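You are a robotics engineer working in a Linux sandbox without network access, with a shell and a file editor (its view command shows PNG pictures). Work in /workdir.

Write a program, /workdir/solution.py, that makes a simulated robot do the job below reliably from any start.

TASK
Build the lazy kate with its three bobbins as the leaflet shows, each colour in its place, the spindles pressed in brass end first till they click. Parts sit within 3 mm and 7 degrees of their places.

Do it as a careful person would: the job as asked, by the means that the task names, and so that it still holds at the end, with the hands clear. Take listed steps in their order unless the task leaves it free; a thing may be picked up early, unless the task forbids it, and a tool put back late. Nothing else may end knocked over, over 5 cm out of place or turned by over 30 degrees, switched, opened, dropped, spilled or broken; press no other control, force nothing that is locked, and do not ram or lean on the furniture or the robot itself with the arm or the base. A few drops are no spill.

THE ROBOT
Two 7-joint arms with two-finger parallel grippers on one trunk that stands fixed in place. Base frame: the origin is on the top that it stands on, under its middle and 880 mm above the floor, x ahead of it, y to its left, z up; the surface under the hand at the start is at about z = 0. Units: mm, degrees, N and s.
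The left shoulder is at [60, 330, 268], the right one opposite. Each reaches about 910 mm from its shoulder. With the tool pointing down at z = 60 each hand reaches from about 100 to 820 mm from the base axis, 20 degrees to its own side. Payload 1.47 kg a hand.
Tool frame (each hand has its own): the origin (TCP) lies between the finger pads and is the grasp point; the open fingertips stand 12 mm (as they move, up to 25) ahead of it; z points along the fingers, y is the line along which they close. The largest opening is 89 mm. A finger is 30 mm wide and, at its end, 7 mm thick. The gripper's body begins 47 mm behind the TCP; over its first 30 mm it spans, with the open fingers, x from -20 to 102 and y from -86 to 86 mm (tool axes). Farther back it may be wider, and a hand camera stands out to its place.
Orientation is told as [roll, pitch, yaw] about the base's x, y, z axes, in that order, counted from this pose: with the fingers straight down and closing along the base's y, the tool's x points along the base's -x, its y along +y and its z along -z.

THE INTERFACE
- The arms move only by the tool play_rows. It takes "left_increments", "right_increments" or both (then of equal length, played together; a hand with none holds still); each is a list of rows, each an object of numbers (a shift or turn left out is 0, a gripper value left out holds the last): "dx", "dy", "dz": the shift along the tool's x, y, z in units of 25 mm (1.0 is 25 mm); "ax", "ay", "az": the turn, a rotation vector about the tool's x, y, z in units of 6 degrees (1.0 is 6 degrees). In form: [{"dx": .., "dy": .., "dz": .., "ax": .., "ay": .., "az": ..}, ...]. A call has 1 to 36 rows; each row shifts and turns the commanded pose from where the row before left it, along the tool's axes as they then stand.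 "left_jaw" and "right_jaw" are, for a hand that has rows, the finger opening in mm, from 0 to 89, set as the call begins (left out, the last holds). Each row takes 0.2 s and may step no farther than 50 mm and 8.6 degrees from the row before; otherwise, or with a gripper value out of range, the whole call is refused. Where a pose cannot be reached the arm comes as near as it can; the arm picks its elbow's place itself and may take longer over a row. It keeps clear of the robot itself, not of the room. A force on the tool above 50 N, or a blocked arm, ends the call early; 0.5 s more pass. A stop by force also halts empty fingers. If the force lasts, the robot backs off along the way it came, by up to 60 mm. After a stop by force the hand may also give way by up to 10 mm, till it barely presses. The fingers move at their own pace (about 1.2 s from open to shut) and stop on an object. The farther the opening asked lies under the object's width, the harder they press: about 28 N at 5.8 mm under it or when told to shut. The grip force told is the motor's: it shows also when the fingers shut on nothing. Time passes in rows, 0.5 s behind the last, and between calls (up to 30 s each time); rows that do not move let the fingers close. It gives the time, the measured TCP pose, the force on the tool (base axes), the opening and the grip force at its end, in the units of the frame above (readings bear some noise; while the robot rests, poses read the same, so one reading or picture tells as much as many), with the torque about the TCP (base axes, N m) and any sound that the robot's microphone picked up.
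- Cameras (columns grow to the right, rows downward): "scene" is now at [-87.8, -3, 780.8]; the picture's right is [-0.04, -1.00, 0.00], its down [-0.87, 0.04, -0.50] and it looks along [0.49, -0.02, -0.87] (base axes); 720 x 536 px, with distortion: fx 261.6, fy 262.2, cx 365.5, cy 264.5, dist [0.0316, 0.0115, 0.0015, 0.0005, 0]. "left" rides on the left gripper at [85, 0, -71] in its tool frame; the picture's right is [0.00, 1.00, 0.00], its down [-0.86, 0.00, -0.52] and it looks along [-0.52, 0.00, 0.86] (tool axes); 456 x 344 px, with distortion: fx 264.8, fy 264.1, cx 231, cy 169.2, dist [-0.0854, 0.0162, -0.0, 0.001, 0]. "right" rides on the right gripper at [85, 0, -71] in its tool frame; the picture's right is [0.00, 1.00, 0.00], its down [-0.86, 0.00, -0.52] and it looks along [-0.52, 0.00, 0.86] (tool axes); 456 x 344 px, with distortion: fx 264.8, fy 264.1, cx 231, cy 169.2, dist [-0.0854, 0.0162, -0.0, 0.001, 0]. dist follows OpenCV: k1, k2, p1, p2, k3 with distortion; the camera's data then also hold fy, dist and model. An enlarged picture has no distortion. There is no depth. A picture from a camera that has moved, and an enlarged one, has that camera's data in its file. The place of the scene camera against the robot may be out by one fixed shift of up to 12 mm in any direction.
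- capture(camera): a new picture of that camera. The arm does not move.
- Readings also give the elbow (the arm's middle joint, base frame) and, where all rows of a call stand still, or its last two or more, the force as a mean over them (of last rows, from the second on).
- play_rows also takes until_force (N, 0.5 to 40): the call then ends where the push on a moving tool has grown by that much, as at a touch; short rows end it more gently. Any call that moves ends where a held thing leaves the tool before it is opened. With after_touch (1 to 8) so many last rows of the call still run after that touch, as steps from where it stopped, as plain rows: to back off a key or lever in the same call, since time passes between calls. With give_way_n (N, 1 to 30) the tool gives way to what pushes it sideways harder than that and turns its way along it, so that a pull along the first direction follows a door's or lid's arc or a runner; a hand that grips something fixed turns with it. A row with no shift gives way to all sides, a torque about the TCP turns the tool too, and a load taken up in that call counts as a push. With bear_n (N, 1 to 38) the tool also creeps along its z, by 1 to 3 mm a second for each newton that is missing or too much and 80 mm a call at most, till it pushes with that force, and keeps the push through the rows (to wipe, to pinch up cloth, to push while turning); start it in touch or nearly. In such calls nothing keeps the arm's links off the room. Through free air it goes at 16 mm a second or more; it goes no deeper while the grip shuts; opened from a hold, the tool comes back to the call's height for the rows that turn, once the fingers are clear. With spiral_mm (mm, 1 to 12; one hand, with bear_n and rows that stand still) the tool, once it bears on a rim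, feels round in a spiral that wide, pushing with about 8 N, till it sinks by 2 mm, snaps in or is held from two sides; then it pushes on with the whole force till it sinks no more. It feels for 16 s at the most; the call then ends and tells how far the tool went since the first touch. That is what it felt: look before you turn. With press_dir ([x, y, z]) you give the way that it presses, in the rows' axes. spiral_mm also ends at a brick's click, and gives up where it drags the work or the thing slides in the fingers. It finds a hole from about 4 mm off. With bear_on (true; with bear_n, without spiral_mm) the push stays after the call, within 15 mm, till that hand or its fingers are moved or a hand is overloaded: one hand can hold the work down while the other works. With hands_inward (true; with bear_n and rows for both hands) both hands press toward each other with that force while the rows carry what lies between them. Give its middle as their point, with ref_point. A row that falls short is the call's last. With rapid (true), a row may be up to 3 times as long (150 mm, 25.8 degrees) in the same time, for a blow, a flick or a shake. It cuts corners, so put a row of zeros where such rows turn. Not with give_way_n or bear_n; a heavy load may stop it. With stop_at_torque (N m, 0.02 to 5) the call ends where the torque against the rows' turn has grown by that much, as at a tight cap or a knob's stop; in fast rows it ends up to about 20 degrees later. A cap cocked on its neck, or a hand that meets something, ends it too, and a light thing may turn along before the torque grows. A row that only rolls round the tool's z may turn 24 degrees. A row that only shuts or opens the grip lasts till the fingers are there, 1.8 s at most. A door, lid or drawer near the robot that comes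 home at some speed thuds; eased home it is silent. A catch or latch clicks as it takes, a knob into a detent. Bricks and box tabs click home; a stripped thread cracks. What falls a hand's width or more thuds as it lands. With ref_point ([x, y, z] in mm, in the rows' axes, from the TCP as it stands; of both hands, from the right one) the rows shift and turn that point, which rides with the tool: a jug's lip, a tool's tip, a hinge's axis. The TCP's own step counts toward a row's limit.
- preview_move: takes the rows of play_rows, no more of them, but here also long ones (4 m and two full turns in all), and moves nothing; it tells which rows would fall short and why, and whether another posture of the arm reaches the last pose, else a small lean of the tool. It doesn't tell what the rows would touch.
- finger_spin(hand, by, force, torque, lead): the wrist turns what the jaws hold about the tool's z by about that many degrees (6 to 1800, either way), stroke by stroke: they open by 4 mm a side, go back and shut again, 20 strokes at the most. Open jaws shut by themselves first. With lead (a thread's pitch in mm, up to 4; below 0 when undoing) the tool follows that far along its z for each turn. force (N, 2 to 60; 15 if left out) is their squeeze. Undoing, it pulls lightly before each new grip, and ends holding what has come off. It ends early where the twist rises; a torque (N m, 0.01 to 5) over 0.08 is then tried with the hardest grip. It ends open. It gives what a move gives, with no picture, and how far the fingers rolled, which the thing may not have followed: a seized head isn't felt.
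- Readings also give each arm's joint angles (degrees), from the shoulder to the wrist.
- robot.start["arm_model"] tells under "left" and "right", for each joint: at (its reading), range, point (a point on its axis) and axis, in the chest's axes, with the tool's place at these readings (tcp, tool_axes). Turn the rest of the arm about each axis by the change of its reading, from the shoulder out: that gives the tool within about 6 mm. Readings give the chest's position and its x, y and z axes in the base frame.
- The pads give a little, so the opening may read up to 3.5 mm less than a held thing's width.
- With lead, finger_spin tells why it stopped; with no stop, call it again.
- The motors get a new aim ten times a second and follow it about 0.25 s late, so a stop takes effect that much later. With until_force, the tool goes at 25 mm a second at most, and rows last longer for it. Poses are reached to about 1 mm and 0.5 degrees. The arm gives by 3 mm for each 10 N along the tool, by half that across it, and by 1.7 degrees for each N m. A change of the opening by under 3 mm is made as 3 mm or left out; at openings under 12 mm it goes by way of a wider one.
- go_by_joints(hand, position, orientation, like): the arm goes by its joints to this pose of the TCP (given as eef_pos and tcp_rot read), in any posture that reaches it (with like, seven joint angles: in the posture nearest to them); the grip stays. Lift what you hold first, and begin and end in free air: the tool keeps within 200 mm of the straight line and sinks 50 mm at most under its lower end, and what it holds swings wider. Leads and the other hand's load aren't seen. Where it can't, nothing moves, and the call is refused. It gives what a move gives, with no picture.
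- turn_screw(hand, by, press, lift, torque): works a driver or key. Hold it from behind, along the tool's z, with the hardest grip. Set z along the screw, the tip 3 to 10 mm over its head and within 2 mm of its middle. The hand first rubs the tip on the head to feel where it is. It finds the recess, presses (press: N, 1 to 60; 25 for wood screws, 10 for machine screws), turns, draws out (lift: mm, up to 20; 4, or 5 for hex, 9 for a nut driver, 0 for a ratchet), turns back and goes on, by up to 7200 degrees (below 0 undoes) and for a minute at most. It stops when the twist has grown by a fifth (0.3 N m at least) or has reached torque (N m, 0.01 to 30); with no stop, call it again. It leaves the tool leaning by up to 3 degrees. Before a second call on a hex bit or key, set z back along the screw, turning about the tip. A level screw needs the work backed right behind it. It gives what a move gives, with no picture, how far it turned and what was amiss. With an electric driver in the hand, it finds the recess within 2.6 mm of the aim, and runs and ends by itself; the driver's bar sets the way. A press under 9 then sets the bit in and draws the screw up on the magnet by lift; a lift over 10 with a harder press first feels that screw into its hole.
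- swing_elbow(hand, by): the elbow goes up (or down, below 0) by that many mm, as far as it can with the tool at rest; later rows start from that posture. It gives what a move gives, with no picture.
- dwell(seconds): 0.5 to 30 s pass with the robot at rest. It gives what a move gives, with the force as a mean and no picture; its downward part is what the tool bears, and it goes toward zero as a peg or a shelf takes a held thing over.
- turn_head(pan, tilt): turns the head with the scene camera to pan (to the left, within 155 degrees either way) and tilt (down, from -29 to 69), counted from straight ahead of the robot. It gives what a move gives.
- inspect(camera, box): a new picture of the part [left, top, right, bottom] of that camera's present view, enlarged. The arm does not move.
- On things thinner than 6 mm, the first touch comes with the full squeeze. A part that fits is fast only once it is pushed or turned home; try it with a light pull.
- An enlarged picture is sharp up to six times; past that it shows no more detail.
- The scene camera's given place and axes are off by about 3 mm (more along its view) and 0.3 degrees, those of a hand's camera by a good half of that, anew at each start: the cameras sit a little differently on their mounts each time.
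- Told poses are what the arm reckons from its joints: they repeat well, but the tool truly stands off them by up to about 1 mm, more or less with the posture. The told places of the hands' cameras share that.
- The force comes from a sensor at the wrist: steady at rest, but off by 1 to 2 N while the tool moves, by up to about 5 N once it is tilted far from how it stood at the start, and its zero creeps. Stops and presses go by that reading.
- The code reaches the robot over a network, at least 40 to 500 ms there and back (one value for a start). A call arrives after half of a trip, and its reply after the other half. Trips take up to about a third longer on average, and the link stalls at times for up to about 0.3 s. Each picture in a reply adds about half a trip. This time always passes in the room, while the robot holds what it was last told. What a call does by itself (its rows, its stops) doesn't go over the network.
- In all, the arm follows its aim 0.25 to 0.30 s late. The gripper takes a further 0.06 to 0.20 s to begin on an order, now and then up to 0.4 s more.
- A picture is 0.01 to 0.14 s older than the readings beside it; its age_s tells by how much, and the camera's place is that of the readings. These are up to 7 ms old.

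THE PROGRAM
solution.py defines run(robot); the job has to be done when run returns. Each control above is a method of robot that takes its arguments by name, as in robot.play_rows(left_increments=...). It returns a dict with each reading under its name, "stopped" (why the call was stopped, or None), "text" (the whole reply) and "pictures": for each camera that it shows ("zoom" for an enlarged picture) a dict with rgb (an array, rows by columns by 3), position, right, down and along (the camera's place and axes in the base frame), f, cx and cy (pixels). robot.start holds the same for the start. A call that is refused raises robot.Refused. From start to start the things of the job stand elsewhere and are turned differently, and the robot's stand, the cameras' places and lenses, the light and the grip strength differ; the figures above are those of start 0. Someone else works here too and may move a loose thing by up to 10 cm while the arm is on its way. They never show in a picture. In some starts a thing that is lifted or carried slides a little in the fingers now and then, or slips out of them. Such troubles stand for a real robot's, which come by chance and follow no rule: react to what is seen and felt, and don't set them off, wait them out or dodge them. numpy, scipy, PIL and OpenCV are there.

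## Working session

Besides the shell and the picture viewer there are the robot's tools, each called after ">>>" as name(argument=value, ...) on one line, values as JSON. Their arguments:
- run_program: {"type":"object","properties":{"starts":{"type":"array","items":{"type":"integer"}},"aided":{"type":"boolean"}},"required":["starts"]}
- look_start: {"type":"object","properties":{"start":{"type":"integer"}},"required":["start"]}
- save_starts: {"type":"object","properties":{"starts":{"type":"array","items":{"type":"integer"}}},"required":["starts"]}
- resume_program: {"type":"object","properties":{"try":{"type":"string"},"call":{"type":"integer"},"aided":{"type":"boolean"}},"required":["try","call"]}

Start 0 reads:
t: 0.0
left_eef_pos: [370.7, 126.1, 332.7]
left_tcp_rot: [0.0, 0.0, 0.0]
left_contact_force: [0.0, 0.0, 0.0]
left_moment: [0.0, 0.0, 0.0]
left_width: 88.8
left_grip_force: 0.3
left_joint angles: [61.0, -22.8, -22.4, 120.3, -8.6, 81.1, -138.4]
left_elbow: [43.9, 400.1, 556.9]
right_eef_pos: [423.6, -186.7, 299.7]
right_tcp_rot: [0.0, 0.0, 0.0]
right_contact_force: [0.0, 0.0, 0.0]
right_moment: [0.0, 0.0, 0.0]
right_width: 88.8
right_grip_force: 0.1
right_joint angles: [81.3, -28.5, -48.5, 121.8, -21.4, 78.8, -139.3]
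right_elbow: [82.0, -443.9, 542.1]
chest position: [-0.1, 0.2, 268.1]
chest axes: [[1.0, 0.0004, 0.0], [-0.0004, 1.0, 0.0], [0.0, 0.0, 1.0]]
head pan, tilt: [-2.4, 60.3]
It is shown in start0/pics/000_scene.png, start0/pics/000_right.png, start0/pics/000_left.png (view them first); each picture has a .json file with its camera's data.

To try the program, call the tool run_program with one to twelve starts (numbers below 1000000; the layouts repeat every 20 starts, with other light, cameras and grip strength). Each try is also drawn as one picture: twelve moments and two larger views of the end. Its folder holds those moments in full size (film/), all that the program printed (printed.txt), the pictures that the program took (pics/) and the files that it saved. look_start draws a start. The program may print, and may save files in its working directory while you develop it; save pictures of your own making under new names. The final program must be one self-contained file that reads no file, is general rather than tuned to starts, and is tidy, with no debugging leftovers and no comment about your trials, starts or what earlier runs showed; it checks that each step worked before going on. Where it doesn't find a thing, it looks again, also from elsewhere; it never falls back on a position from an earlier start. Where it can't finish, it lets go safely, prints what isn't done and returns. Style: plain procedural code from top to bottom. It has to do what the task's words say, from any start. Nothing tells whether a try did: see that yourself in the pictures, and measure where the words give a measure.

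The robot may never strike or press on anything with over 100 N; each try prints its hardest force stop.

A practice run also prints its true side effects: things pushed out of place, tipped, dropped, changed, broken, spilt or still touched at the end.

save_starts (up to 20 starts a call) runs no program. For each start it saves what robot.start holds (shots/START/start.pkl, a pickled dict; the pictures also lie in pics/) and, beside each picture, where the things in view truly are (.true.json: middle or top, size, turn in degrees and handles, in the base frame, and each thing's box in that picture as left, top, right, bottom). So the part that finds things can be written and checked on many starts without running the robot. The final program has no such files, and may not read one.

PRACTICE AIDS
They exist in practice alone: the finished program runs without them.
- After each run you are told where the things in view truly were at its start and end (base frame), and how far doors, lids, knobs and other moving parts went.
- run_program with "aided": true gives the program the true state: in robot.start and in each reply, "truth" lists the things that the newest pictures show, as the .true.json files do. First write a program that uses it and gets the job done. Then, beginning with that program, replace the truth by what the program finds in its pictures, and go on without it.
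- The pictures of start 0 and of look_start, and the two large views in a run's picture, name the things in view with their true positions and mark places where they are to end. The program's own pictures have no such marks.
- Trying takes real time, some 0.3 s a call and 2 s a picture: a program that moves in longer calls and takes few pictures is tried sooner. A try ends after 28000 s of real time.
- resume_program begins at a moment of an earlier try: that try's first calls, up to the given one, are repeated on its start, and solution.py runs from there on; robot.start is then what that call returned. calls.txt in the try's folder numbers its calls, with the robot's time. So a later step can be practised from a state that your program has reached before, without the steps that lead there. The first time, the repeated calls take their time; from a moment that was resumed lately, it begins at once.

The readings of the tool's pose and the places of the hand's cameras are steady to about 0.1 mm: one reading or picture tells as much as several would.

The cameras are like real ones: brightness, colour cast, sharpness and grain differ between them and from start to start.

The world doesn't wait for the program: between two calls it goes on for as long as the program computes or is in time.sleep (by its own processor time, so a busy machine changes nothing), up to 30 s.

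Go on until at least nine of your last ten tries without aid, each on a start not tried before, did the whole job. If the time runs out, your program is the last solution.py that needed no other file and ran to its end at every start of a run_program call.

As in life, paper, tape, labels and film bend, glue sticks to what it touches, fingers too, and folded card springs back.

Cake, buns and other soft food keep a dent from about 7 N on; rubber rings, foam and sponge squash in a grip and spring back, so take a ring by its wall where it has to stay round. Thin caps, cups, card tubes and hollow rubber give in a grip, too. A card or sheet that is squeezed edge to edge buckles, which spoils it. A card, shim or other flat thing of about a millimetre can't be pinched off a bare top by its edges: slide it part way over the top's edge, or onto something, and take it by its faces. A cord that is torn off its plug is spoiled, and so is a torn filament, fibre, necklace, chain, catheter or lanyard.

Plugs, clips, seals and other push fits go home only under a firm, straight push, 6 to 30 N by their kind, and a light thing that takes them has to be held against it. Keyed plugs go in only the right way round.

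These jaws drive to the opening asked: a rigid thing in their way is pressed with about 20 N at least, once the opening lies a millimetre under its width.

```bash
cd /workdir; ls -laR . | head -50; cat start0/pics/*.json
```

```text
.:
total 16
drwxr-xr-x  4 agent agent 4096 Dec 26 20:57 .
drwxr-xr-x 22 root  root  4096 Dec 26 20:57 ..
drwxr-xr-x  2 agent agent 4096 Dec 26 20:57 pics
drwxr-xr-x  3 agent agent 4096 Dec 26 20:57 start0

./pics:
total 8
drwxr-xr-x 2 agent agent 4096 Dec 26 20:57 .
drwxr-xr-x 4 agent agent 4096 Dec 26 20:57 ..

./start0:
total 12
drwxr-xr-x 3 agent agent 4096 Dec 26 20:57 .
drwxr-xr-x 4 agent agent 4096 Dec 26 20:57 ..
drwxr-xr-x 2 agent agent 4096 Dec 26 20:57 pics

./start0/pics:
total 940
drwxr-xr-x 2 agent agent   4096 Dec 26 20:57 .
drwxr-xr-x 3 agent agent   4096 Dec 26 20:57 ..
-rw-r--r-- 1 agent agent    267 Jan  1  1970 000_left.json
-rw-r--r-- 1 agent agent 230548 Jan  1  1970 000_left.png
-rw-r--r-- 1 agent agent    269 Jan  1  1970 000_right.json
-rw-r--r-- 1 agent agent 207379 Jan  1  1970 000_right.png
-rw-r--r-- 1 agent agent    271 Jan  1  1970 000_scene.json
-rw-r--r-- 1 agent agent 497519 Jan  1  1970 000_scene.png
{"position": [285.5, 126.5, 403.3], "right": [-0.0004, 1.0, 0.0009], "down": [0.8557, -0.0001, 0.5175], "along": [0.5175, 0.001, -0.8557], "f": 264.8, "cx": 231.0, "cy": 169.2, "fy": 264.1, "dist": [-0.0854, 0.0162, -0.0, 0.001, 0], "model": "radial", "age_s": 0.112}{"position": [338.8, -186.6, 370.3], "right": [-0.0006, 1.0, 0.0018], "down": [0.8557, -0.0004, 0.5176], "along": [0.5177, 0.0018, -0.8557], "f": 264.8, "cx": 231.0, "cy": 169.2, "fy": 264.1, "dist": [-0.0854, 0.0162, -0.0, 0.001, 0], "model": "radial", "age_s": 0.097}{"position": [-87.8, -3.0, 780.8], "right": [-0.0409, -0.9992, 0.0], "down": [-0.8679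, 0.0355, -0.4954], "along": [0.495, -0.0203, -0.8686], "f": 261.6, "cx": 365.5, "cy": 264.5, "fy": 262.2, "dist": [0.0316, 0.0115, 0.0015, 0.0005, 0], "model": "radial", "age_s": 0.086}
```

View /workdir/start0/pics/000_scene.png

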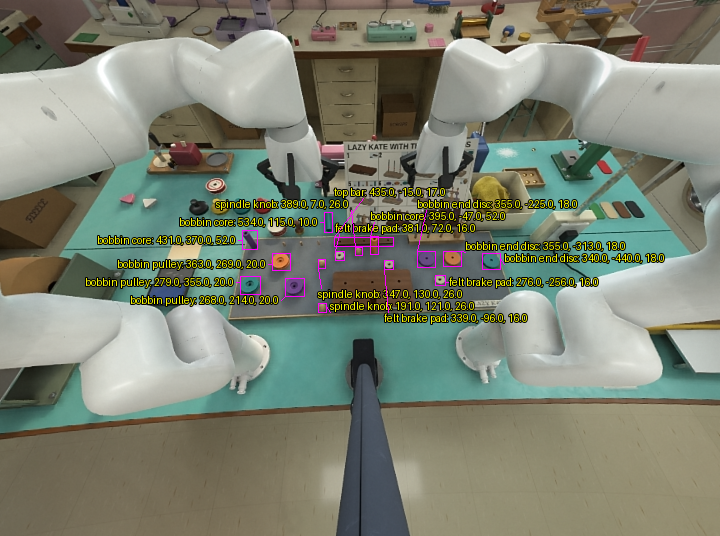

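View /workdir/start0/pics/000_right.png

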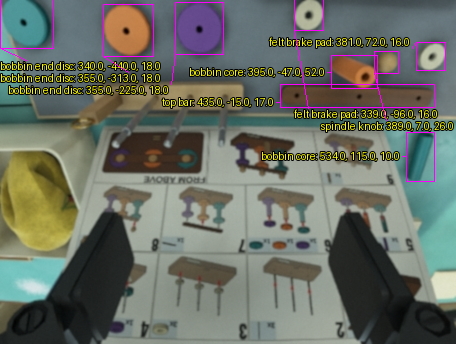

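View /workdir/start0/pics/000_left.png

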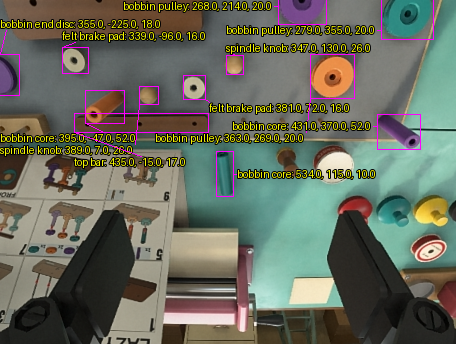

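>>> save_starts(starts=[0,1,2,3,4,5,6,7,8,9,10,11,12,13,14,15,16,17,18,19])

```text
shots/0: start.pkl, pics/000_scene.true.json, pics/000_right.true.json, pics/000_left.true.json
shots/1: start.pkl, pics/000_scene.true.json, pics/000_right.true.json, pics/000_left.true.json
shots/2: start.pkl, pics/000_scene.true.json, pics/000_right.true.json, pics/000_left.true.json
shots/3: start.pkl, pics/000_scene.true.json, pics/000_right.true.json, pics/000_left.true.json
shots/4: start.pkl, pics/000_scene.true.json, pics/000_right.true.json, pics/000_left.true.json
shots/5: start.pkl, pics/000_scene.true.json, pics/000_right.true.json, pics/000_left.true.json
shots/6: start.pkl, pics/000_scene.true.json, pics/000_right.true.json, pics/000_left.true.json
shots/7: start.pkl, pics/000_scene.true.json, pics/000_right.true.json, pics/000_left.true.json
shots/8: start.pkl, pics/000_scene.true.json, pics/000_right.true.json, pics/000_left.true.json
shots/9: start.pkl, pics/000_scene.true.json, pics/000_right.true.json, pics/000_left.true.json
shots/10: start.pkl, pics/000_scene.true.json, pics/000_right.true.json, pics/000_left.true.json
shots/11: start.pkl, pics/000_scene.true.json, pics/000_right.true.json, pics/000_left.true.json
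shots/12: start.pkl, pics/000_scene.true.json, pics/000_right.true.json, pics/000_left.true.json
shots/13: start.pkl, pics/000_scene.true.json, pics/000_right.true.json, pics/000_left.true.json
shots/14: start.pkl, pics/000_scene.true.json, pics/000_right.true.json, pics/000_left.true.json
shots/15: start.pkl, pics/000_scene.true.json, pics/000_right.true.json, pics/000_left.true.json
shots/16: start.pkl, pics/000_scene.true.json, pics/000_right.true.json, pics/000_left.true.json
shots/17: start.pkl, pics/000_scene.true.json, pics/000_right.true.json, pics/000_left.true.json
shots/18: start.pkl, pics/000_scene.true.json, pics/000_right.true.json, pics/000_left.true.json
shots/19: start.pkl, pics/000_scene.true.json, pics/000_right.true.json, pics/000_left.true.json
```

```bash
cd /workdir; ls; nproc; free -g; python3 -c "import cv2, scipy, numpy; print(cv2.__version__, scipy.__version__, numpy.__version__)"; python3 --version; pip list 2>/dev/null
```

```text
pics
shots
start0
2
               total        used        free      shared  buff/cache   available
Mem:               3           0           3           0           0           3
Swap:              0           0           0
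4.12.0 1.16.1 2.3.5
Python 3.13.15
```

```bash
cd /workdir; ls -R shots/0; cat shots/0/pics/000_scene.true.json; echo; python3 -c "
import pickle
s=pickle.load(open('shots/0/start.pkl','rb'))
for k,v in s.items():
    if k=='pictures':
        for c,p in v.items():
            print(c,{a:(b if a!='rgb' else b.shape) for a,b in p.items()})
    else: print(k,repr(v))
"
```

```text
shots/0:
pics
start.pkl

shots/0/pics:
000_left.json
000_left.png
000_left.true.json
000_right.json
000_right.png
000_right.true.json
000_scene.json
000_scene.png
000_scene.true.json
{"time_s": 0.0, "things": [{"name": "felt brake pad", "centre": [381.0, 72.0, 16.0], "size": [32.0, 30.0, 8.0], "yaw": 70.0, "tilt": 0, "foot_top_z": [12.0, 20.0], "box": [335, 251, 344, 260]}, {"name": "bobbin pulley", "centre": [279.0, 355.0, 20.0], "size": [56.0, 56.0, 16.0], "yaw": -90.0, "tilt": 0, "foot_top_z": [12.0, 28.0], "box": [240, 276, 260, 294]}, {"name": "bobbin core", "centre": [534.0, 115.0, 10.0], "size": [22.0, 21.0, 80.0], "yaw": -85.0, "tilt": 90, "foot_top_z": [-4.0, 25.0], "box": [324, 212, 332, 232]}, {"name": "bobbin end disc", "centre": [340.0, -440.0, 18.0], "size": [56.0, 56.0, 11.0], "yaw": -105.0, "tilt": 0, "foot_top_z": [12.0, 23.0], "box": [482, 253, 500, 269]}, {"name": "spindle knob", "centre": [347.0, 130.0, 26.0], "size": [24.0, 24.0, 27.0], "yaw": 70.0, "tilt": 0, "foot_top_z": [12.0, 39.0], "box": [318, 259, 325, 268]}, {"name": "felt brake pad", "centre": [276.0, -256.0, 16.0], "size": [32.0, 30.0, 8.0], "yaw": 98.0, "tilt": 0, "foot_top_z": [12.0, 20.0], "box": [435, 275, 445, 285]}, {"name": "bobbin pulley", "centre": [363.0, 269.0, 20.0], "size": [56.0, 56.0, 16.0], "yaw": 88.0, "tilt": 0, "foot_top_z": [12.0, 28.0], "box": [272, 253, 290, 270]}, {"name": "bobbin core", "centre":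 [395.0, -47.0, 52.0], "size": [22.0, 21.0, 80.0], "yaw": -101.0, "tilt": 0, "foot_top_z": [12.0, 92.0], "box": [370, 236, 378, 254]}, {"name": "bobbin end disc", "centre": [355.0, -313.0, 18.0], "size": [56.0, 56.0, 11.0], "yaw": -90.0, "tilt": 0, "foot_top_z": [12.0, 23.0], "box": [443, 251, 461, 266]}, {"name": "spindle knob", "centre": [191.0, 121.0, 26.0], "size": [24.0, 24.0, 27.0], "yaw": -124.0, "tilt": 0, "foot_top_z": [12.0, 39.0], "box": [318, 303, 326, 312]}, {"name": "felt brake pad", "centre": [339.0, -96.0, 16.0], "size": [32.0, 30.0, 8.0], "yaw": -80.0, "tilt": 0, "foot_top_z": [12.0, 20.0], "box": [384, 260, 393, 269]}, {"name": "bobbin pulley", "centre": [268.0, 214.0, 20.0], "size": [56.0, 56.0, 16.0], "yaw": -171.0, "tilt": 0, "foot_top_z": [12.0, 28.0], "box": [285, 278, 304, 296]}, {"name": "bobbin core", "centre": [431.0, 370.0, 52.0], "size": [22.0, 21.0, 80.0], "yaw": 31.0, "tilt": 0, "foot_top_z": [12.0, 92.0], "box": [242, 230, 257, 249]}, {"name": "bobbin end disc", "centre": [355.0, -225.0, 18.0], "size": [56.0, 56.0, 11.0], "yaw": -90.0, "tilt": 0, "foot_top_z": [12.0, 23.0], "box": [417, 251, 435, 267]}, {"name": "spindle knob", "centre": [389.0, 7.0, 26.0], "size": [24.0, 24.0, 27.0], "yaw": -87.0, "tilt": 0, "foot_top_z": [12.0, 39.0], "box": [355, 247, 362, 255]}, {"name": "top bar", "centre": [435.0, -15.0, 17.0], "size": [210.0, 24.0, 10.0], "yaw": -90.0, "tilt": 0, "foot_top_z": [12.0, 22.0], "box": [334, 237, 393, 246]}]}
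stopped None
text 't: 0.0\nleft_eef_pos: [370.7, 126.1, 332.7]\nleft_tcp_rot: [0.0, 0.0, 0.0]\nleft_contact_force: [0.0, 0.0, 0.0]\nleft_moment: [0.0, 0.0, 0.0]\nleft_width: 88.8\nleft_grip_force: 0.3\nleft_joint angles: [61.0, -22.8, -22.4, 120.3, -8.6, 81.1, -138.4]\nleft_elbow: [43.9, 400.1, 556.9]\nright_eef_pos: [423.6, -186.7, 299.7]\nright_tcp_rot: [0.0, 0.0, 0.0]\nright_contact_force: [0.0, 0.0, 0.0]\nright_moment: [0.0, 0.0, 0.0]\nright_width: 88.8\nright_grip_force: 0.1\nright_joint angles: [81.3, -28.5, -48.5, 121.8, -21.4, 78.8, -139.3]\nright_elbow: [82.0, -443.9, 542.1]\nchest position: [-0.1, 0.2, 268.1]\nchest axes: [[1.0, 0.0004, 0.0], [-0.0004, 1.0, 0.0], [0.0, 0.0, 1.0]]\nhead pan, tilt: [-2.4, 60.3]'
t 0.0
left_eef_pos [370.7, 126.1, 332.7]
left_tcp_rot [0.0, 0.0, 0.0]
left_contact_force [0.0, 0.0, 0.0]
left_moment [0.0, 0.0, 0.0]
left_width 88.8
left_grip_force 0.3
left_joint angles [61.0, -22.8, -22.4, 120.3, -8.6, 81.1, -138.4]
left_elbow [43.9, 400.1, 556.9]
right_eef_pos [423.6, -186.7, 299.7]
right_tcp_rot [0.0, 0.0, 0.0]
right_contact_force [0.0, 0.0, 0.0]
right_moment [0.0, 0.0, 0.0]
right_width 88.8
right_grip_force 0.1
right_joint angles [81.3, -28.5, -48.5, 121.8, -21.4, 78.8, -139.3]
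right_elbow [82.0, -443.9, 542.1]
chest position [-0.1, 0.2, 268.1]
chest axes [[1.0, 0.0004, 0.0], [-0.0004, 1.0, 0.0], [0.0, 0.0, 1.0]]
head pan, tilt [-2.4, 60.3]
scene {'position': array([-87.8,  -3. , 780.8]), 'right': array([-0.0409, -0.9992,  0.    ]), 'down': array([-0.8679,  0.0355, -0.4954]), 'along': array([ 0.495 , -0.0203, -0.8686]), 'f': 261.6, 'cx': 365.5, 'cy': 264.5, 'fy': 262.2, 'dist': array([0.0316, 0.0115, 0.0015, 0.0005, 0.    ]), 'model': 'radial', 'age_s': 0.086, 'rgb': (536, 720, 3)}
right {'position': array([ 338.8, -186.6,  370.3]), 'right': array([-6.0e-04,  1.0e+00,  1.8e-03]), 'down': array([ 8.557e-01, -4.000e-04,  5.176e-01]), 'along': array([ 0.5177,  0.0018, -0.8557]), 'f': 264.8, 'cx': 231.0, 'cy': 169.2, 'fy': 264.1, 'dist': array([-0.0854,  0.0162, -0.    ,  0.001 ,  0.    ]), 'model': 'radial', 'age_s': 0.097, 'rgb': (344, 456, 3)}
left {'position': array([285.5, 126.5, 403.3]), 'right': array([-4.e-04,  1.e+00,  9.e-04]), 'down': array([ 8.557e-01, -1.000e-04,  5.175e-01]), 'along': array([ 0.5175,  0.001 , -0.8557]), 'f': 264.8, 'cx': 231.0, 'cy': 169.2, 'fy': 264.1, 'dist': array([-0.0854,  0.0162, -0.    ,  0.001 ,  0.    ]), 'model': 'radial', 'age_s': 0.112, 'rgb': (344, 456, 3)}
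arm_model {'left': {'at': [61.04, -22.84, -22.39, 120.29, -8.63, 81.08, -138.41], 'range': [[-175.0, 175.0], [-116.0, 118.0], [-175.0, 175.0], [-3.0, 181.0], [-175.0, 175.0], [-95.0, 178.0], [-175.0, 175.0]], 'point': [[60.0, 330.0, 0.0], [60.0, 330.0, 0.0], [4.9, 429.5, 270.1], [44.1, 400.0, 288.9], [313.7, 176.2, 311.6], [313.7, 176.2, 311.6], [370.6, 125.8, 214.6]], 'axis': [[0.0, 0.0, -1.0], [0.875, 0.4842, 0.0], [0.1879, -0.3396, -0.9216], [0.639, 0.7548, -0.1478], [-0.7388, 0.6558, 0.1549], [0.6639, 0.7478, 0.0004], [-0.0004, -0.0002, 1.0]], 'slides': [False, False, False, False, False, False, False], 'tcp': [370.6, 125.8, 64.8], 'tool_axes': [[-1.0, 0.0001, -0.0004], [0.0001, 1.0, 0.0002], [0.0004, 0.0002, -1.0]]}, 'right': {'at': [81.27, -28.49, -48.54, 121.75, -21.36, 78.77, -139.26], 'range': [[-175.0, 175.0], [-116.0, 118.0], [-175.0, 175.0], [-3.0, 181.0], [-175.0, 175.0], [-95.0, 178.0], [-175.0, 175.0]], 'point': [[60.0, -330.0, 0.0], [60.0, -330.0, 0.0], [38.8, -468.1, 257.6], [82.3, -443.9, 274.1], [365.8, -236.8, 278.5], [365.8, -236.8, 278.5], [423.5, -187.1, 181.6]], 'axis': [[0.0, 0.0, 1.0], [-0.9884, 0.1518, 0.0], [-0.0724, -0.4714, 0.8789], [-0.5545, 0.7515, 0.3574], [0.7431, 0.6405, -0.194], [-0.6529, 0.7575, 0.0002], [0.0005, 0.0007, -1.0]], 'slides': [False, False, False, False, False, False, False], 'tcp': [423.5, -187.0, 31.8], 'tool_axes': [[-1.0, -0.0003, -0.0005], [-0.0003, 1.0, 0.0007], [0.0005, 0.0007, -1.0]]}}
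```

>>> look_start(start=1)

```text
t: 0.0
left_eef_pos: [380.7, 90.5, 291.5]
left_tcp_rot: [0.1, 0.0, -0.1]
left_contact_force: [0.0, 0.0, 0.0]
left_moment: [0.0, 0.0, 0.0]
left_width: 88.8
left_grip_force: 0.1
left_joint angles: [48.5, -15.3, -10.3, 122.1, -2.9, 73.1, -140.8]
left_elbow: [49.0, 356.9, 563.9]
right_eef_pos: [381.3, -262.0, 342.6]
right_tcp_rot: [0.0, 0.0, 0.1]
right_contact_force: [0.0, 0.0, 0.0]
right_moment: [0.0, 0.0, 0.0]
right_width: 88.8
right_grip_force: 0.0
right_joint angles: [73.9, -44.1, -40.7, 123.6, -27.0, 92.3, -139.1]
right_elbow: [44.0, -508.0, 506.0]
chest position: [0.1, -0.0, 268.2]
chest axes: [[1.0, 0.0004, 0.0], [-0.0004, 1.0, 0.0], [0.0, 0.0, 1.0]]
head pan, tilt: [-7.8, 60.3]
pictures: runs/002_start1/pics/000_scene.png, runs/002_start1/pics/000_right.png, runs/002_start1/pics/000_left.png
```

```bash
cd /workdir; cat > dump.py <<'E'
import json,glob
for s in range(20):
    th={}
    for c in ['scene','left','right']:
        for t in json.load(open(f'shots/{s}/pics/000_{c}.true.json'))['things']:
            th[(t['name'],tuple(t['centre']))]=t
    print('== start',s)
    for k in sorted(th):
        t=th[k]; print('  ',t['name'],t['centre'],t['size'],t['yaw'],t['tilt'],t['foot_top_z'],{a:b for a,b in t.items() if a not in('name','centre','size','yaw','tilt','foot_top_z','box')} or '')
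E
python3 dump.py | head -150
```

```text
== start 0
   bobbin core [395.0, -47.0, 52.0] [22.0, 21.0, 80.0] -101.0 0 [12.0, 92.0] 
   bobbin core [431.0, 370.0, 52.0] [22.0, 21.0, 80.0] 31.0 0 [12.0, 92.0] 
   bobbin core [534.0, 115.0, 10.0] [22.0, 21.0, 80.0] -85.0 90 [-4.0, 25.0] 
   bobbin end disc [340.0, -440.0, 18.0] [56.0, 56.0, 11.0] -105.0 0 [12.0, 23.0] 
   bobbin end disc [355.0, -313.0, 18.0] [56.0, 56.0, 11.0] -90.0 0 [12.0, 23.0] 
   bobbin end disc [355.0, -225.0, 18.0] [56.0, 56.0, 11.0] -90.0 0 [12.0, 23.0] 
   bobbin pulley [268.0, 214.0, 20.0] [56.0, 56.0, 16.0] -171.0 0 [12.0, 28.0] 
   bobbin pulley [279.0, 355.0, 20.0] [56.0, 56.0, 16.0] -90.0 0 [12.0, 28.0] 
   bobbin pulley [363.0, 269.0, 20.0] [56.0, 56.0, 16.0] 88.0 0 [12.0, 28.0] 
   felt brake pad [276.0, -256.0, 16.0] [32.0, 30.0, 8.0] 98.0 0 [12.0, 20.0] 
   felt brake pad [339.0, -96.0, 16.0] [32.0, 30.0, 8.0] -80.0 0 [12.0, 20.0] 
   felt brake pad [381.0, 72.0, 16.0] [32.0, 30.0, 8.0] 70.0 0 [12.0, 20.0] 
   spindle knob [191.0, 121.0, 26.0] [24.0, 24.0, 27.0] -124.0 0 [12.0, 39.0] 
   spindle knob [347.0, 130.0, 26.0] [24.0, 24.0, 27.0] 70.0 0 [12.0, 39.0] 
   spindle knob [389.0, 7.0, 26.0] [24.0, 24.0, 27.0] -87.0 0 [12.0, 39.0] 
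   top bar [435.0, -15.0, 17.0] [210.0, 24.0, 10.0] -90.0 0 [12.0, 22.0] 
== start 1
   bobbin core [193.0, 145.0, 52.0] [22.0, 21.0, 80.0] 153.0 0 [12.0, 92.0] 
   bobbin core [353.0, 22.0, 52.0] [22.0, 21.0, 80.0] -81.0 0 [12.0, 92.0] 
   bobbin core [417.0, 226.0, 52.0] [22.0, 21.0, 80.0] 31.0 0 [12.0, 92.0] 
   bobbin end disc [341.0, -454.0, 18.0] [56.0, 56.0, 11.0] 85.0 0 [12.0, 23.0] 
   bobbin end disc [355.0, -225.0, 18.0] [56.0, 56.0, 11.0] -90.0 0 [12.0, 23.0] 
   bobbin end disc [381.0, -304.0, 18.0] [56.0, 56.0, 11.0] 77.0 0 [12.0, 23.0] 
   bobbin pulley [355.0, 155.0, 20.0] [56.0, 56.0, 16.0] -90.0 0 [12.0, 28.0] 
   bobbin pulley [355.0, 243.0, 20.0] [56.0, 56.0, 16.0] -90.0 0 [12.0, 28.0] 
   bobbin pulley [404.0, 363.0, 20.0] [56.0, 56.0, 16.0] -17.0 0 [12.0, 28.0] 
   felt brake pad [285.0, 173.0, 16.0] [32.0, 30.0, 8.0] 110.0 0 [12.0, 20.0] 
   felt brake pad [346.0, -52.0, 16.0] [32.0, 30.0, 8.0] -70.0 0 [12.0, 20.0] 
   felt brake pad [365.0, 65.0, 16.0] [32.0, 30.0, 8.0] -90.0 0 [12.0, 20.0] 
   spindle knob [204.0, -238.0, 26.0] [24.0, 24.0, 27.0] 31.0 0 [12.0, 39.0] 
   spindle knob [245.0, -392.0, 26.0] [24.0, 24.0, 27.0] -18.0 0 [12.0, 39.0] 
   spindle knob [274.0, 281.0, 26.0] [24.0, 24.0, 27.0] -138.0 0 [12.0, 39.0] 
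   top bar [435.0, -15.0, 17.0] [210.0, 24.0, 10.0] -90.0 0 [12.0, 22.0] 
== start 2
   bobbin core [234.0, 173.0, 52.0] [22.0, 21.0, 80.0] -46.0 0 [12.0, 92.0] 
   bobbin core [381.0, 268.0, 52.0] [22.0, 21.0, 80.0] -75.0 0 [12.0, 92.0] 
   bobbin core [431.0, 338.0, 52.0] [22.0, 21.0, 80.0] 171.0 0 [12.0, 92.0] 
   bobbin end disc [282.0, -347.0, 18.0] [56.0, 56.0, 11.0] -96.0 0 [12.0, 23.0] 
   bobbin end disc [371.0, -419.0, 18.0] [56.0, 56.0, 11.0] -136.0 0 [12.0, 23.0] 
   bobbin end disc [384.0, -295.0, 18.0] [56.0, 56.0, 11.0] -93.0 0 [12.0, 23.0] 
   bobbin pulley [298.0, 363.0, 20.0] [56.0, 56.0, 16.0] -174.0 0 [12.0, 28.0] 
   bobbin pulley [310.0, 246.0, 20.0] [56.0, 56.0, 16.0] -89.0 0 [12.0, 28.0] 
   bobbin pulley [334.0, 149.0, 20.0] [56.0, 56.0, 16.0] 162.0 0 [12.0, 28.0] 
   felt brake pad [210.0, 124.0, 16.0] [32.0, 30.0, 8.0] -97.0 0 [12.0, 20.0] 
   felt brake pad [337.0, -208.0, 16.0] [32.0, 30.0, 8.0] 50.0 0 [12.0, 20.0] 
   felt brake pad [363.0, -76.0, 16.0] [32.0, 30.0, 8.0] -88.0 0 [12.0, 20.0] 
   spindle knob [199.0, -237.0, 26.0] [24.0, 24.0, 27.0] 56.0 0 [12.0, 39.0] 
   spindle knob [360.0, 390.0, 26.0] [24.0, 24.0, 27.0] -140.0 0 [12.0, 39.0] 
   spindle knob [420.0, 122.0, 26.0] [24.0, 24.0, 27.0] 74.0 0 [12.0, 39.0] 
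   top bar [435.0, -15.0, 17.0] [210.0, 24.0, 10.0] -90.0 0 [12.0, 22.0] 
== start 3
   bobbin core [222.0, 105.0, 52.0] [22.0, 21.0, 80.0] 154.0 0 [12.0, 92.0] 
   bobbin core [433.0, 71.0, 52.0] [22.0, 21.0, 80.0] -163.0 0 [12.0, 92.0] 
   bobbin core [527.0, 24.0, 10.0] [22.0, 21.0, 80.0] 85.0 90 [-4.0, 25.0] 
   bobbin end disc [215.0, -288.0, 18.0] [56.0, 56.0, 11.0] 144.0 0 [12.0, 23.0] 
   bobbin end disc [350.0, -554.0, 6.0] [56.0, 56.0, 11.0] 106.0 0 [0.0, 11.0] 
   bobbin end disc [399.0, -446.0, 18.0] [56.0, 56.0, 11.0] 1.0 0 [12.0, 23.0] 
   bobbin pulley [271.0, 232.0, 20.0] [56.0, 56.0, 16.0] -155.0 0 [12.0, 28.0] 
   bobbin pulley [364.0, 347.0, 20.0] [56.0, 56.0, 16.0] 0.0 0 [12.0, 28.0] 
   bobbin pulley [365.0, 188.0, 20.0] [56.0, 56.0, 16.0] -138.0 0 [12.0, 28.0] 
   felt brake pad [272.0, 329.0, 16.0] [32.0, 30.0, 8.0] 105.0 0 [12.0, 20.0] 
   felt brake pad [344.0, -129.0, 16.0] [32.0, 30.0, 8.0] 13.0 0 [12.0, 20.0] 
   felt brake pad [375.0, -13.0, 16.0] [32.0, 30.0, 8.0] 51.0 0 [12.0, 20.0] 
   spindle knob [292.0, -327.0, 26.0] [24.0, 24.0, 27.0] 69.0 0 [12.0, 39.0] 
   spindle knob [350.0, -271.0, 26.0] [24.0, 24.0, 27.0] -77.0 0 [12.0, 39.0] 
   spindle knob [375.0, 45.0, 26.0] [24.0, 24.0, 27.0] -58.0 0 [12.0, 39.0] 
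   top bar [435.0, -65.0, 17.0] [210.0, 24.0, 10.0] -90.0 0 [12.0, 22.0] 
== start 4
   bobbin core [282.0, 118.0, 52.0] [22.0, 21.0, 80.0] 20.0 0 [12.0, 92.0] 
   bobbin core [334.0, -136.0, 52.0] [22.0, 21.0, 80.0] 12.0 0 [12.0, 92.0] 
   bobbin core [439.0, 325.0, 52.0] [22.0, 21.0, 80.0] 47.0 0 [12.0, 92.0] 
   bobbin end disc [310.0, -460.0, 18.0] [56.0, 56.0, 11.0] 131.0 0 [12.0, 23.0] 
   bobbin end disc [310.0, -321.0, 18.0] [56.0, 56.0, 11.0] -5.0 0 [12.0, 23.0] 
   bobbin end disc [355.0, -225.0, 18.0] [56.0, 56.0, 11.0] -90.0 0 [12.0, 23.0] 
   bobbin pulley [274.0, 194.0, 20.0] [56.0, 56.0, 16.0] -169.0 0 [12.0, 28.0] 
   bobbin pulley [298.0, 398.0, 20.0] [56.0, 56.0, 16.0] -56.0 0 [12.0, 28.0] 
   bobbin pulley [374.0, 162.0, 20.0] [56.0, 56.0, 16.0] -78.0 0 [12.0, 28.0] 
   felt brake pad [229.0, -195.0, 16.0] [32.0, 30.0, 8.0] 18.0 0 [12.0, 20.0] 
   felt brake pad [337.0, 286.0, 16.0] [32.0, 30.0, 8.0] 0.0 0 [12.0, 20.0] 
   felt brake pad [357.0, 72.0, 16.0] [32.0, 30.0, 8.0] 77.0 0 [12.0, 20.0] 
   spindle knob [188.0, -242.0, 26.0] [24.0, 24.0, 27.0] -96.0 0 [12.0, 39.0] 
   spindle knob [295.0, 264.0, 26.0] [24.0, 24.0, 27.0] 3.0 0 [12.0, 39.0] 
   spindle knob [395.0, -166.0, 26.0] [24.0, 24.0, 27.0] -25.0 0 [12.0, 39.0] 
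   top bar [435.0, -15.0, 17.0] [210.0, 24.0, 10.0] -90.0 0 [12.0, 22.0] 
== start 5
   bobbin core [299.0, 401.0, 52.0] [22.0, 21.0, 80.0] -98.0 0 [12.0, 92.0] 
   bobbin core [365.0, 51.0, 52.0] [22.0, 21.0, 80.0] -3.0 0 [12.0, 92.0] 
   bobbin core [416.0, 247.0, 52.0] [22.0, 21.0, 80.0] -44.0 0 [12.0, 92.0] 
   bobbin end disc [288.0, -313.0, 18.0] [56.0, 56.0, 11.0] 115.0 0 [12.0, 23.0] 
   bobbin end disc [299.0, -412.0, 18.0] [56.0, 56.0, 11.0] 59.0 0 [12.0, 23.0] 
   bobbin end disc [355.0, -225.0, 18.0] [56.0, 56.0, 11.0] -90.0 0 [12.0, 23.0] 
   bobbin pulley [347.0, 157.0, 20.0] [56.0, 56.0, 16.0] -177.0 0 [12.0, 28.0] 
   bobbin pulley [355.0, 243.0, 20.0] [56.0, 56.0, 16.0] -90.0 0 [12.0, 28.0] 
   bobbin pulley [424.0, 326.0, 20.0] [56.0, 56.0, 16.0] -160.0 0 [12.0, 28.0] 
   felt brake pad [283.0, 221.0, 16.0] [32.0, 30.0, 8.0] -97.0 0 [12.0, 20.0] 
   felt brake pad [365.0, -65.0, 16.0] [32.0, 30.0, 8.0] -90.0 0 [12.0, 20.0] 
   felt brake pad [365.0, 0.0, 16.0] [32.0, 30.0, 8.0] -90.0 0 [12.0, 20.0] 
   spindle knob [208.0, -197.0, 26.0] [24.0, 24.0, 27.0] 158.0 0 [12.0, 39.0] 
   spindle knob [255.0, -215.0, 26.0] [24.0, 24.0, 27.0] -57.0 0 [12.0, 39.0] 
   spindle knob [295.0, 348.0, 26.0] [24.0, 24.0, 27.0] -46.0 0 [12.0, 39.0] 
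   top bar [435.0, -15.0, 17.0] [210.0, 24.0, 10.0] -90.0 0 [12.0, 22.0] 
== start 6
   bobbin core [263.0, 274.0, 52.0] [22.0, 21.0, 80.0] 98.0 0 [12.0, 92.0] 
   bobbin core [283.0, 358.0, 52.0] [22.0, 21.0, 80.0] -33.0 0 [12.0, 92.0] 
   bobbin core [370.0, 400.0, 52.0] [22.0, 21.0, 80.0] -176.0 0 [12.0, 92.0] 
   bobbin end disc [327.0, -192.0, 18.0] [56.0, 56.0, 11.0] -30.0 0 [12.0, 23.0] 
   bobbin end disc [329.0, -317.0, 18.0] [56.0, 56.0, 11.0] 45.0 0 [12.0, 23.0] 
   bobbin end disc [433.0, -338.0, 18.0] [56.0, 56.0, 11.0] -91.0 0 [12.0, 23.0] 
   bobbin pulley [355.0, 255.0, 20.0] [56.0, 56.0, 16.0] -90.0 0 [12.0, 28.0] 
   bobbin pulley [355.0, 343.0, 20.0] [56.0, 56.0, 16.0] -90.0 0 [12.0, 28.0] 
   bobbin pulley [397.0, 478.0, 20.0] [56.0, 56.0, 16.0] -165.0 0 [12.0, 28.0] 
   felt brake pad [176.0, 241.0, 16.0] [32.0, 30.0, 8.0] 169.0 0 [12.0, 20.0] 
   felt brake pad [365.0, 35.0, 16.0] [32.0, 30.0, 8.0] -90.0 0 [12.0, 20.0] 
   felt brake pad [365.0, 100.0, 16.0] [32.0, 30.0, 8.0] -90.0 0 [12.0, 20.0] 
   spindle knob [202.0, -99.0, 26.0] [24.0, 24.0, 27.0] -83.0 0 [12.0, 39.0] 
   spindle knob [338.0, -10.0, 26.0] [24.0, 24.0, 27.0] -172.0 0 [12.0, 39.0] 
   top bar [435.0, 85.0, 17.0] [210.0, 24.0, 10.0] -90.0 0 [12.0, 22.0] 
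   yarn guide post [435.0, -240.0, 74.0] [27.0, 14.0, 117.0] -90.0 0 [16.0, 133.0] 
== start 7
   bobbin core [194.0, 23.0, 52.0] [22.0, 21.0, 80.0] -95.0 0 [12.0, 92.0] 
   bobbin core [336.0, 10.0, 52.0] [22.0, 21.0, 80.0] -70.0 0 [12.0, 92.0] 
   bobbin core [390.0, 132.0, 52.0] [22.0, 21.0, 80.0] 35.0 0 [12.0, 92.0] 
   bobbin end disc [333.0, -567.0, 18.0] [56.0, 56.0, 11.0] -25.0 0 [12.0, 23.0] 
   bobbin end disc [371.0, -340.0, 18.0] [56.0, 56.0, 11.0] 89.0 0 [12.0, 23.0] 
   bobbin end disc [424.0, -533.0, 18.0] [56.0, 56.0, 11.0] 127.0 0 [12.0, 23.0] 
   bobbin pulley [335.0, 125.0, 20.0] [56.0, 56.0, 16.0] -2.0 0 [12.0, 28.0] 
   bobbin pulley [355.0, 231.0, 20.0] [56.0, 56.0, 16.0] -90.0 0 [12.0, 28.0] 
   bobbin pulley [375.0, 314.0, 17.0] [56.0, 56.0, 16.0] -132.0 21 [-4.0, 39.0] 
   felt brake pad [295.0, 218.0, 16.0] [32.0, 30.0, 8.0] -163.0 0 [12.0, 20.0] 
   felt brake pad [350.0, -40.0, 16.0] [32.0, 30.0, 8.0] -162.0 0 [12.0, 20.0] 
   felt brake pad [478.0, 64.0, 11.0] [32.0, 30.0, 8.0] -150.0 28 [-3.0, 25.0] 
   spindle knob [341.0, -129.0, 26.0] [24.0, 24.0, 27.0] -76.0 0 [12.0, 39.0] 
   spindle knob [347.0, -235.0, 26.0] [24.0, 24.0, 27.0] 135.0 0 [12.0, 39.0] 
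   spindle knob [417.0, 238.0, 26.0] [24.0, 24.0, 27.0] -69.0 0 [12.0, 39.0] 
   top bar [435.0, -115.0, 17.0] [210.0, 24.0, 10.0] -90.0 0 [12.0, 22.0] 
== start 8
   bobbin core [283.0, 340.0, 52.0] [22.0, 21.0, 80.0] 67.0 0 [12.0, 92.0] 
   bobbin core [383.0, -58.0, 52.0] [22.0, 21.0, 80.0] 127.0 0 [12.0, 92.0] 
   bobbin core [444.0, 281.0, 52.0] [22.0, 21.0, 80.0] -142.0 0 [12.0, 92.0] 
   bobbin end disc [288.0, -288.0, 18.0] [56.0, 56.0, 11.0] -80.0 0 [12.0, 23.0] 
   bobbin end disc [337.0, -450.0, 18.0] [56.0, 56.0, 11.0] 78.0 0 [12.0, 23.0] 
   bobbin end disc [376.0, -170.0, 18.0] [56.0, 56.0, 11.0] 169.0 0 [12.0, 23.0] 
   bobbin pulley [269.0, 215.0, 20.0] [56.0, 56.0, 16.0] -110.0 0 [12.0, 28.0] 
   bobbin pulley [343.0, 299.0, 20.0] [56.0, 56.0, 16.0] 94.0 0 [12.0, 28.0] 
   bobbin pulley [355.0, 155.0, 20.0] [56.0, 56.0, 16.0] -90.0 0 [12.0, 28.0] 
   felt brake pad [233.0, 131.0, 16.0] [32.0, 30.0, 8.0] 9.0 0 [12.0, 20.0] 
   felt brake pad [368.0, 83.0, 16.0] [32.0, 30.0, 8.0] -15.0 0 [12.0, 20.0] 
   felt brake pad [398.0, -279.0, 16.0] [32.0, 30.0, 8.0] -95.0 0 [12.0, 20.0] 
   spindle knob [383.0, -364.0, 26.0] [24.0, 24.0, 27.0] 11.0 0 [12.0, 39.0] Traceback (most recent call last):
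  File "/workdir/dump.py", line 9, in <module>
    t=th[k]; print('  ',t['name'],t['centre'],t['size'],t['yaw'],t['tilt'],t['foot_top_z'],{a:b for a,b in t.items() if a not in('name','centre','size','yaw','tilt','foot_top_z','box')} or '')
             ~~~~~^^^^^^^^^^^^^^^^^^^^^^^^^^^^^^^^^^^^^^^^^^^^^^^^^^^^^^^^^^^^^^^^^^^^^^^^^^^^^^^^^^^^^^^^^^^^^^^^^^^^^^^^^^^^^^^^^^^^^^^^^^^^^^^^^^^^^^^^^^^^^^^^^^^^^^^^^^^^^^^^^^^^^^^^^^^^^^
BrokenPipeError: [Errno 32] Broken pipe
```

View /workdir/shots/0/pics/000_scene.png

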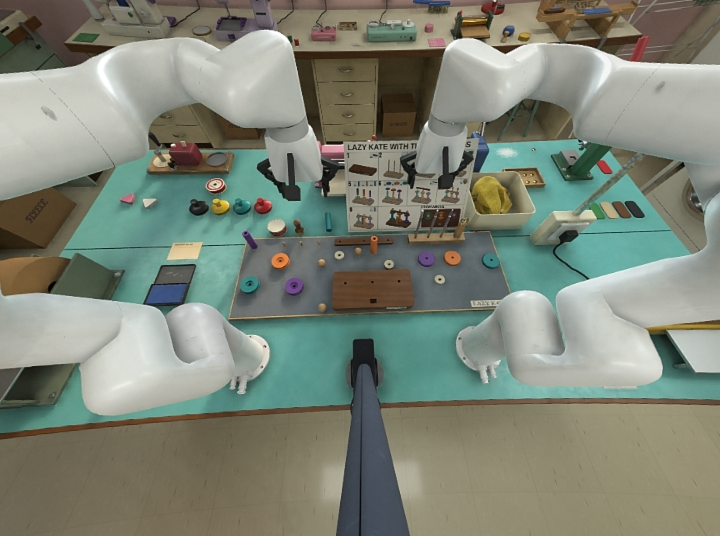

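```bash
cd /workdir; cat > solution.py <<'E'
import numpy as np
from PIL import Image
def run(robot):
    def z(cam,box,name):
        r=robot.inspect(camera=cam,box=box)
        p=r['pictures']['zoom']
        print(name,{k:(v if k!='rgb' else v.shape) for k,v in p.items()}, r['t'] if 't' in r else None)
        print(r['text'])
        Image.fromarray(p['rgb']).save(name+'.png')
    r=robot.play_rows(right_increments=[{'dy':-1.0}]*10,left_increments=[{'dy':1.0}]*10)
    print(r['text'], list(r['pictures']))
    z('scene',[340,135,480,240],'leaflet')
    z('scene',[320,220,440,320],'base')
    z('scene',[390,200,510,290],'rack')
    z('scene',[225,220,345,320],'left')
    z('scene',[220,130,520,330],'all')
E
```

```text
(no output)
```

>>> run_program(starts=[0], aided=true)

```text
start 0: the program ran to its end; ended at 5 s after 6 calls; force stops 0; side effects: none; picture: runs/003_start0/film.png
truly, at the start (base frame, mm): felt brake pad middle [381.0, 72.0, 16.0], turned 70.0 degrees; bobbin pulley middle [279.0, 355.0, 20.0], turned -90.0 degrees; bobbin core middle [534.0, 115.0, 10.0], turned -85.0 degrees; bobbin end disc middle [340.0, -440.0, 18.0], turned -105.0 degrees; spindle knob middle [347.0, 130.0, 26.0], turned 70.0 degrees; felt brake pad middle [276.0, -256.0, 16.0], turned 98.0 degrees; bobbin pulley middle [363.0, 269.0, 20.0], turned 88.0 degrees; bobbin core middle [395.0, -47.0, 52.0], turned -101.0 degrees; bobbin end disc middle [355.0, -313.0, 18.0], turned -90.0 degrees; spindle knob middle [191.0, 121.0, 26.0], turned -124.0 degrees; felt brake pad middle [339.0, -96.0, 16.0], turned -80.0 degrees; bobbin pulley middle [268.0, 214.0, 20.0], turned -171.0 degrees; bobbin core middle [431.0, 370.0, 52.0], turned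 31.0 degrees; bobbin end disc middle [355.0, -225.0, 18.0], turned -90.0 degrees; spindle knob middle [389.0, 7.0, 26.0], turned -87.0 degrees; top bar middle [435.0, -15.0, 17.0], turned -90.0 degrees
truly, at the end (base frame, mm): felt brake pad middle [381.0, 72.0, 16.0], turned 70.0 degrees; bobbin pulley middle [279.0, 355.0, 20.0], turned -90.0 degrees; bobbin core middle [534.0, 115.0, 10.0], turned -85.0 degrees; bobbin end disc middle [340.0, -440.0, 18.0], turned -105.0 degrees; spindle knob middle [347.0, 130.0, 26.0], turned 70.0 degrees; felt brake pad middle [276.0, -256.0, 16.0], turned 98.0 degrees; bobbin pulley middle [363.0, 269.0, 20.0], turned 88.0 degrees; bobbin core middle [395.0, -47.0, 52.0], turned -101.0 degrees; bobbin end disc middle [355.0, -313.0, 18.0], turned -90.0 degrees; spindle knob middle [191.0, 121.0, 26.0], turned -124.0 degrees; felt brake pad middle [339.0, -96.0, 16.0], turned -80.0 degrees; bobbin pulley middle [268.0, 214.0, 20.0], turned -171.0 degrees; bobbin core middle [431.0, 370.0, 52.0], turned 31.0 degrees; bobbin end disc middle [355.0, -225.0, 18.0], turned -90.0 degrees; spindle knob middle [389.0, 7.0, 26.0], turned -87.0 degrees; top bar middle [435.0, -15.0, 17.0], turned -90.0 degrees
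t: 2.7
left_eef_pos: [370.5, 376.1, 332.2]
left_tcp_rot: [-0.1, 0.0, 0.0]
left_contact_force: [-0.1, -0.1, -0.2]
left_moment: [0.02, -0.02, 0.0]
left_width: 88.8
left_grip_force: 0.0
left_joint angles: [46.9, -44.3, -36.8, 127.7, -24.6, 90.2, -161.4]
left_elbow: [-35.8, 479.0, 507.2]
right_eef_pos: [424.0, -437.5, 299.8]
right_tcp_rot: [0.2, -0.1, 0.0]
right_contact_force: [0.3, 0.3, -0.2]
right_moment: [-0.03, 0.03, -0.01]
right_width: 88.8
right_grip_force: 0.1
right_joint angles: [63.5, -47.6, -56.3, 121.7, -37.8, 89.6, -161.6]
right_elbow: [11.1, -526.1, 487.0]
left joints allow a turn about the tool's z of: [70.0, -360.0]
right joints allow a turn about the tool's z of: [360.0, -40.0]
chest position: [-0.1, 0.2, 268.1]
chest axes: [[1.0, 0.0, 0.0], [0.0, 1.0, 0.0], [0.0, 0.0, 1.0]]
head pan, tilt: [-2.4, 60.3] []
leaflet {'position': array([-87.8,  -2.9, 780.8]), 'right': array([-0.0413, -0.9991,  0.    ]), 'down': array([-0.8679,  0.0359, -0.4954]), 'along': array([ 0.495 , -0.0205, -0.8686]), 'f': 1353.1, 'cx': 131.9, 'cy': 664.9, 'age_s': 0.098, 'rgb': (540, 720, 3)} None
5.17 times; it has an f, cx and cy of its own
base {'position': array([-87.8,  -2.9, 780.8]), 'right': array([-0.0413, -0.9991,  0.    ]), 'down': array([-0.8679,  0.0359, -0.4954]), 'along': array([ 0.495 , -0.0205, -0.8686]), 'f': 1418.3, 'cx': 282.0, 'cy': 240.6, 'age_s': 0.083, 'rgb': (540, 720, 3)} None
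5.42 times; it has an f, cx and cy of its own
rack {'position': array([-87.8,  -2.9, 780.8]), 'right': array([-0.0413, -0.9991,  0.    ]), 'down': array([-0.8679,  0.0359, -0.4954]), 'along': array([ 0.495 , -0.0205, -0.8686]), 'f': 1574.8, 'cx': -143.8, 'cy': 386.7, 'age_s': 0.102, 'rgb': (540, 720, 3)} None
6.02 times; it has an f, cx and cy of its own
left {'position': array([-87.8,  -2.9, 780.8]), 'right': array([-0.0413, -0.9991,  0.    ]), 'down': array([-0.8679,  0.0359, -0.4954]), 'along': array([ 0.495 , -0.0205, -0.8686]), 'f': 1418.3, 'cx': 792.8, 'cy': 240.6, 'age_s': 0.081, 'rgb': (540, 720, 3)} None
5.42 times; it has an f, cx and cy of its own
all {'position': array([-87.8,  -2.9, 780.8]), 'right': array([-0.0413, -0.9991,  0.    ]), 'down': array([-0.8679,  0.0359, -0.4954]), 'along': array([ 0.495 , -0.0205, -0.8686]), 'f': 635.1, 'cx': 349.7, 'cy': 352.7, 'age_s': 0.087, 'rgb': (540, 720, 3)} None
2.43 times; it has an f, cx and cy of its own
```

```bash
cd /workdir; ls -R runs/003_start0; cat runs/003_start0/calls.txt
```

```text
runs/003_start0:
all.png
base.png
calls.txt
film
film.png
leaflet.png
left.png
pics
printed.txt
rack.png
solution.py

runs/003_start0/film:
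00_0s.png
01_0s.png
02_0s.png
03_5s.png
04_5s.png
05_5s.png
06_5s.png
07_5s.png
08_5s.png
09_5s.png
10_5s.png
11_5s.png

runs/003_start0/pics:
000_left.json
000_left.png
000_right.json
000_right.png
000_scene.json
000_scene.png
002_zoom.json
002_zoom.png
003_zoom.json
003_zoom.png
004_zoom.json
004_zoom.png
005_zoom.json
005_zoom.png
006_zoom.json
006_zoom.png
1 2.7 s play_rows
2 2.9 s inspect
3 3.5 s inspect
4 4.0 s inspect
5 4.6 s inspect
6 5.2 s inspect
```

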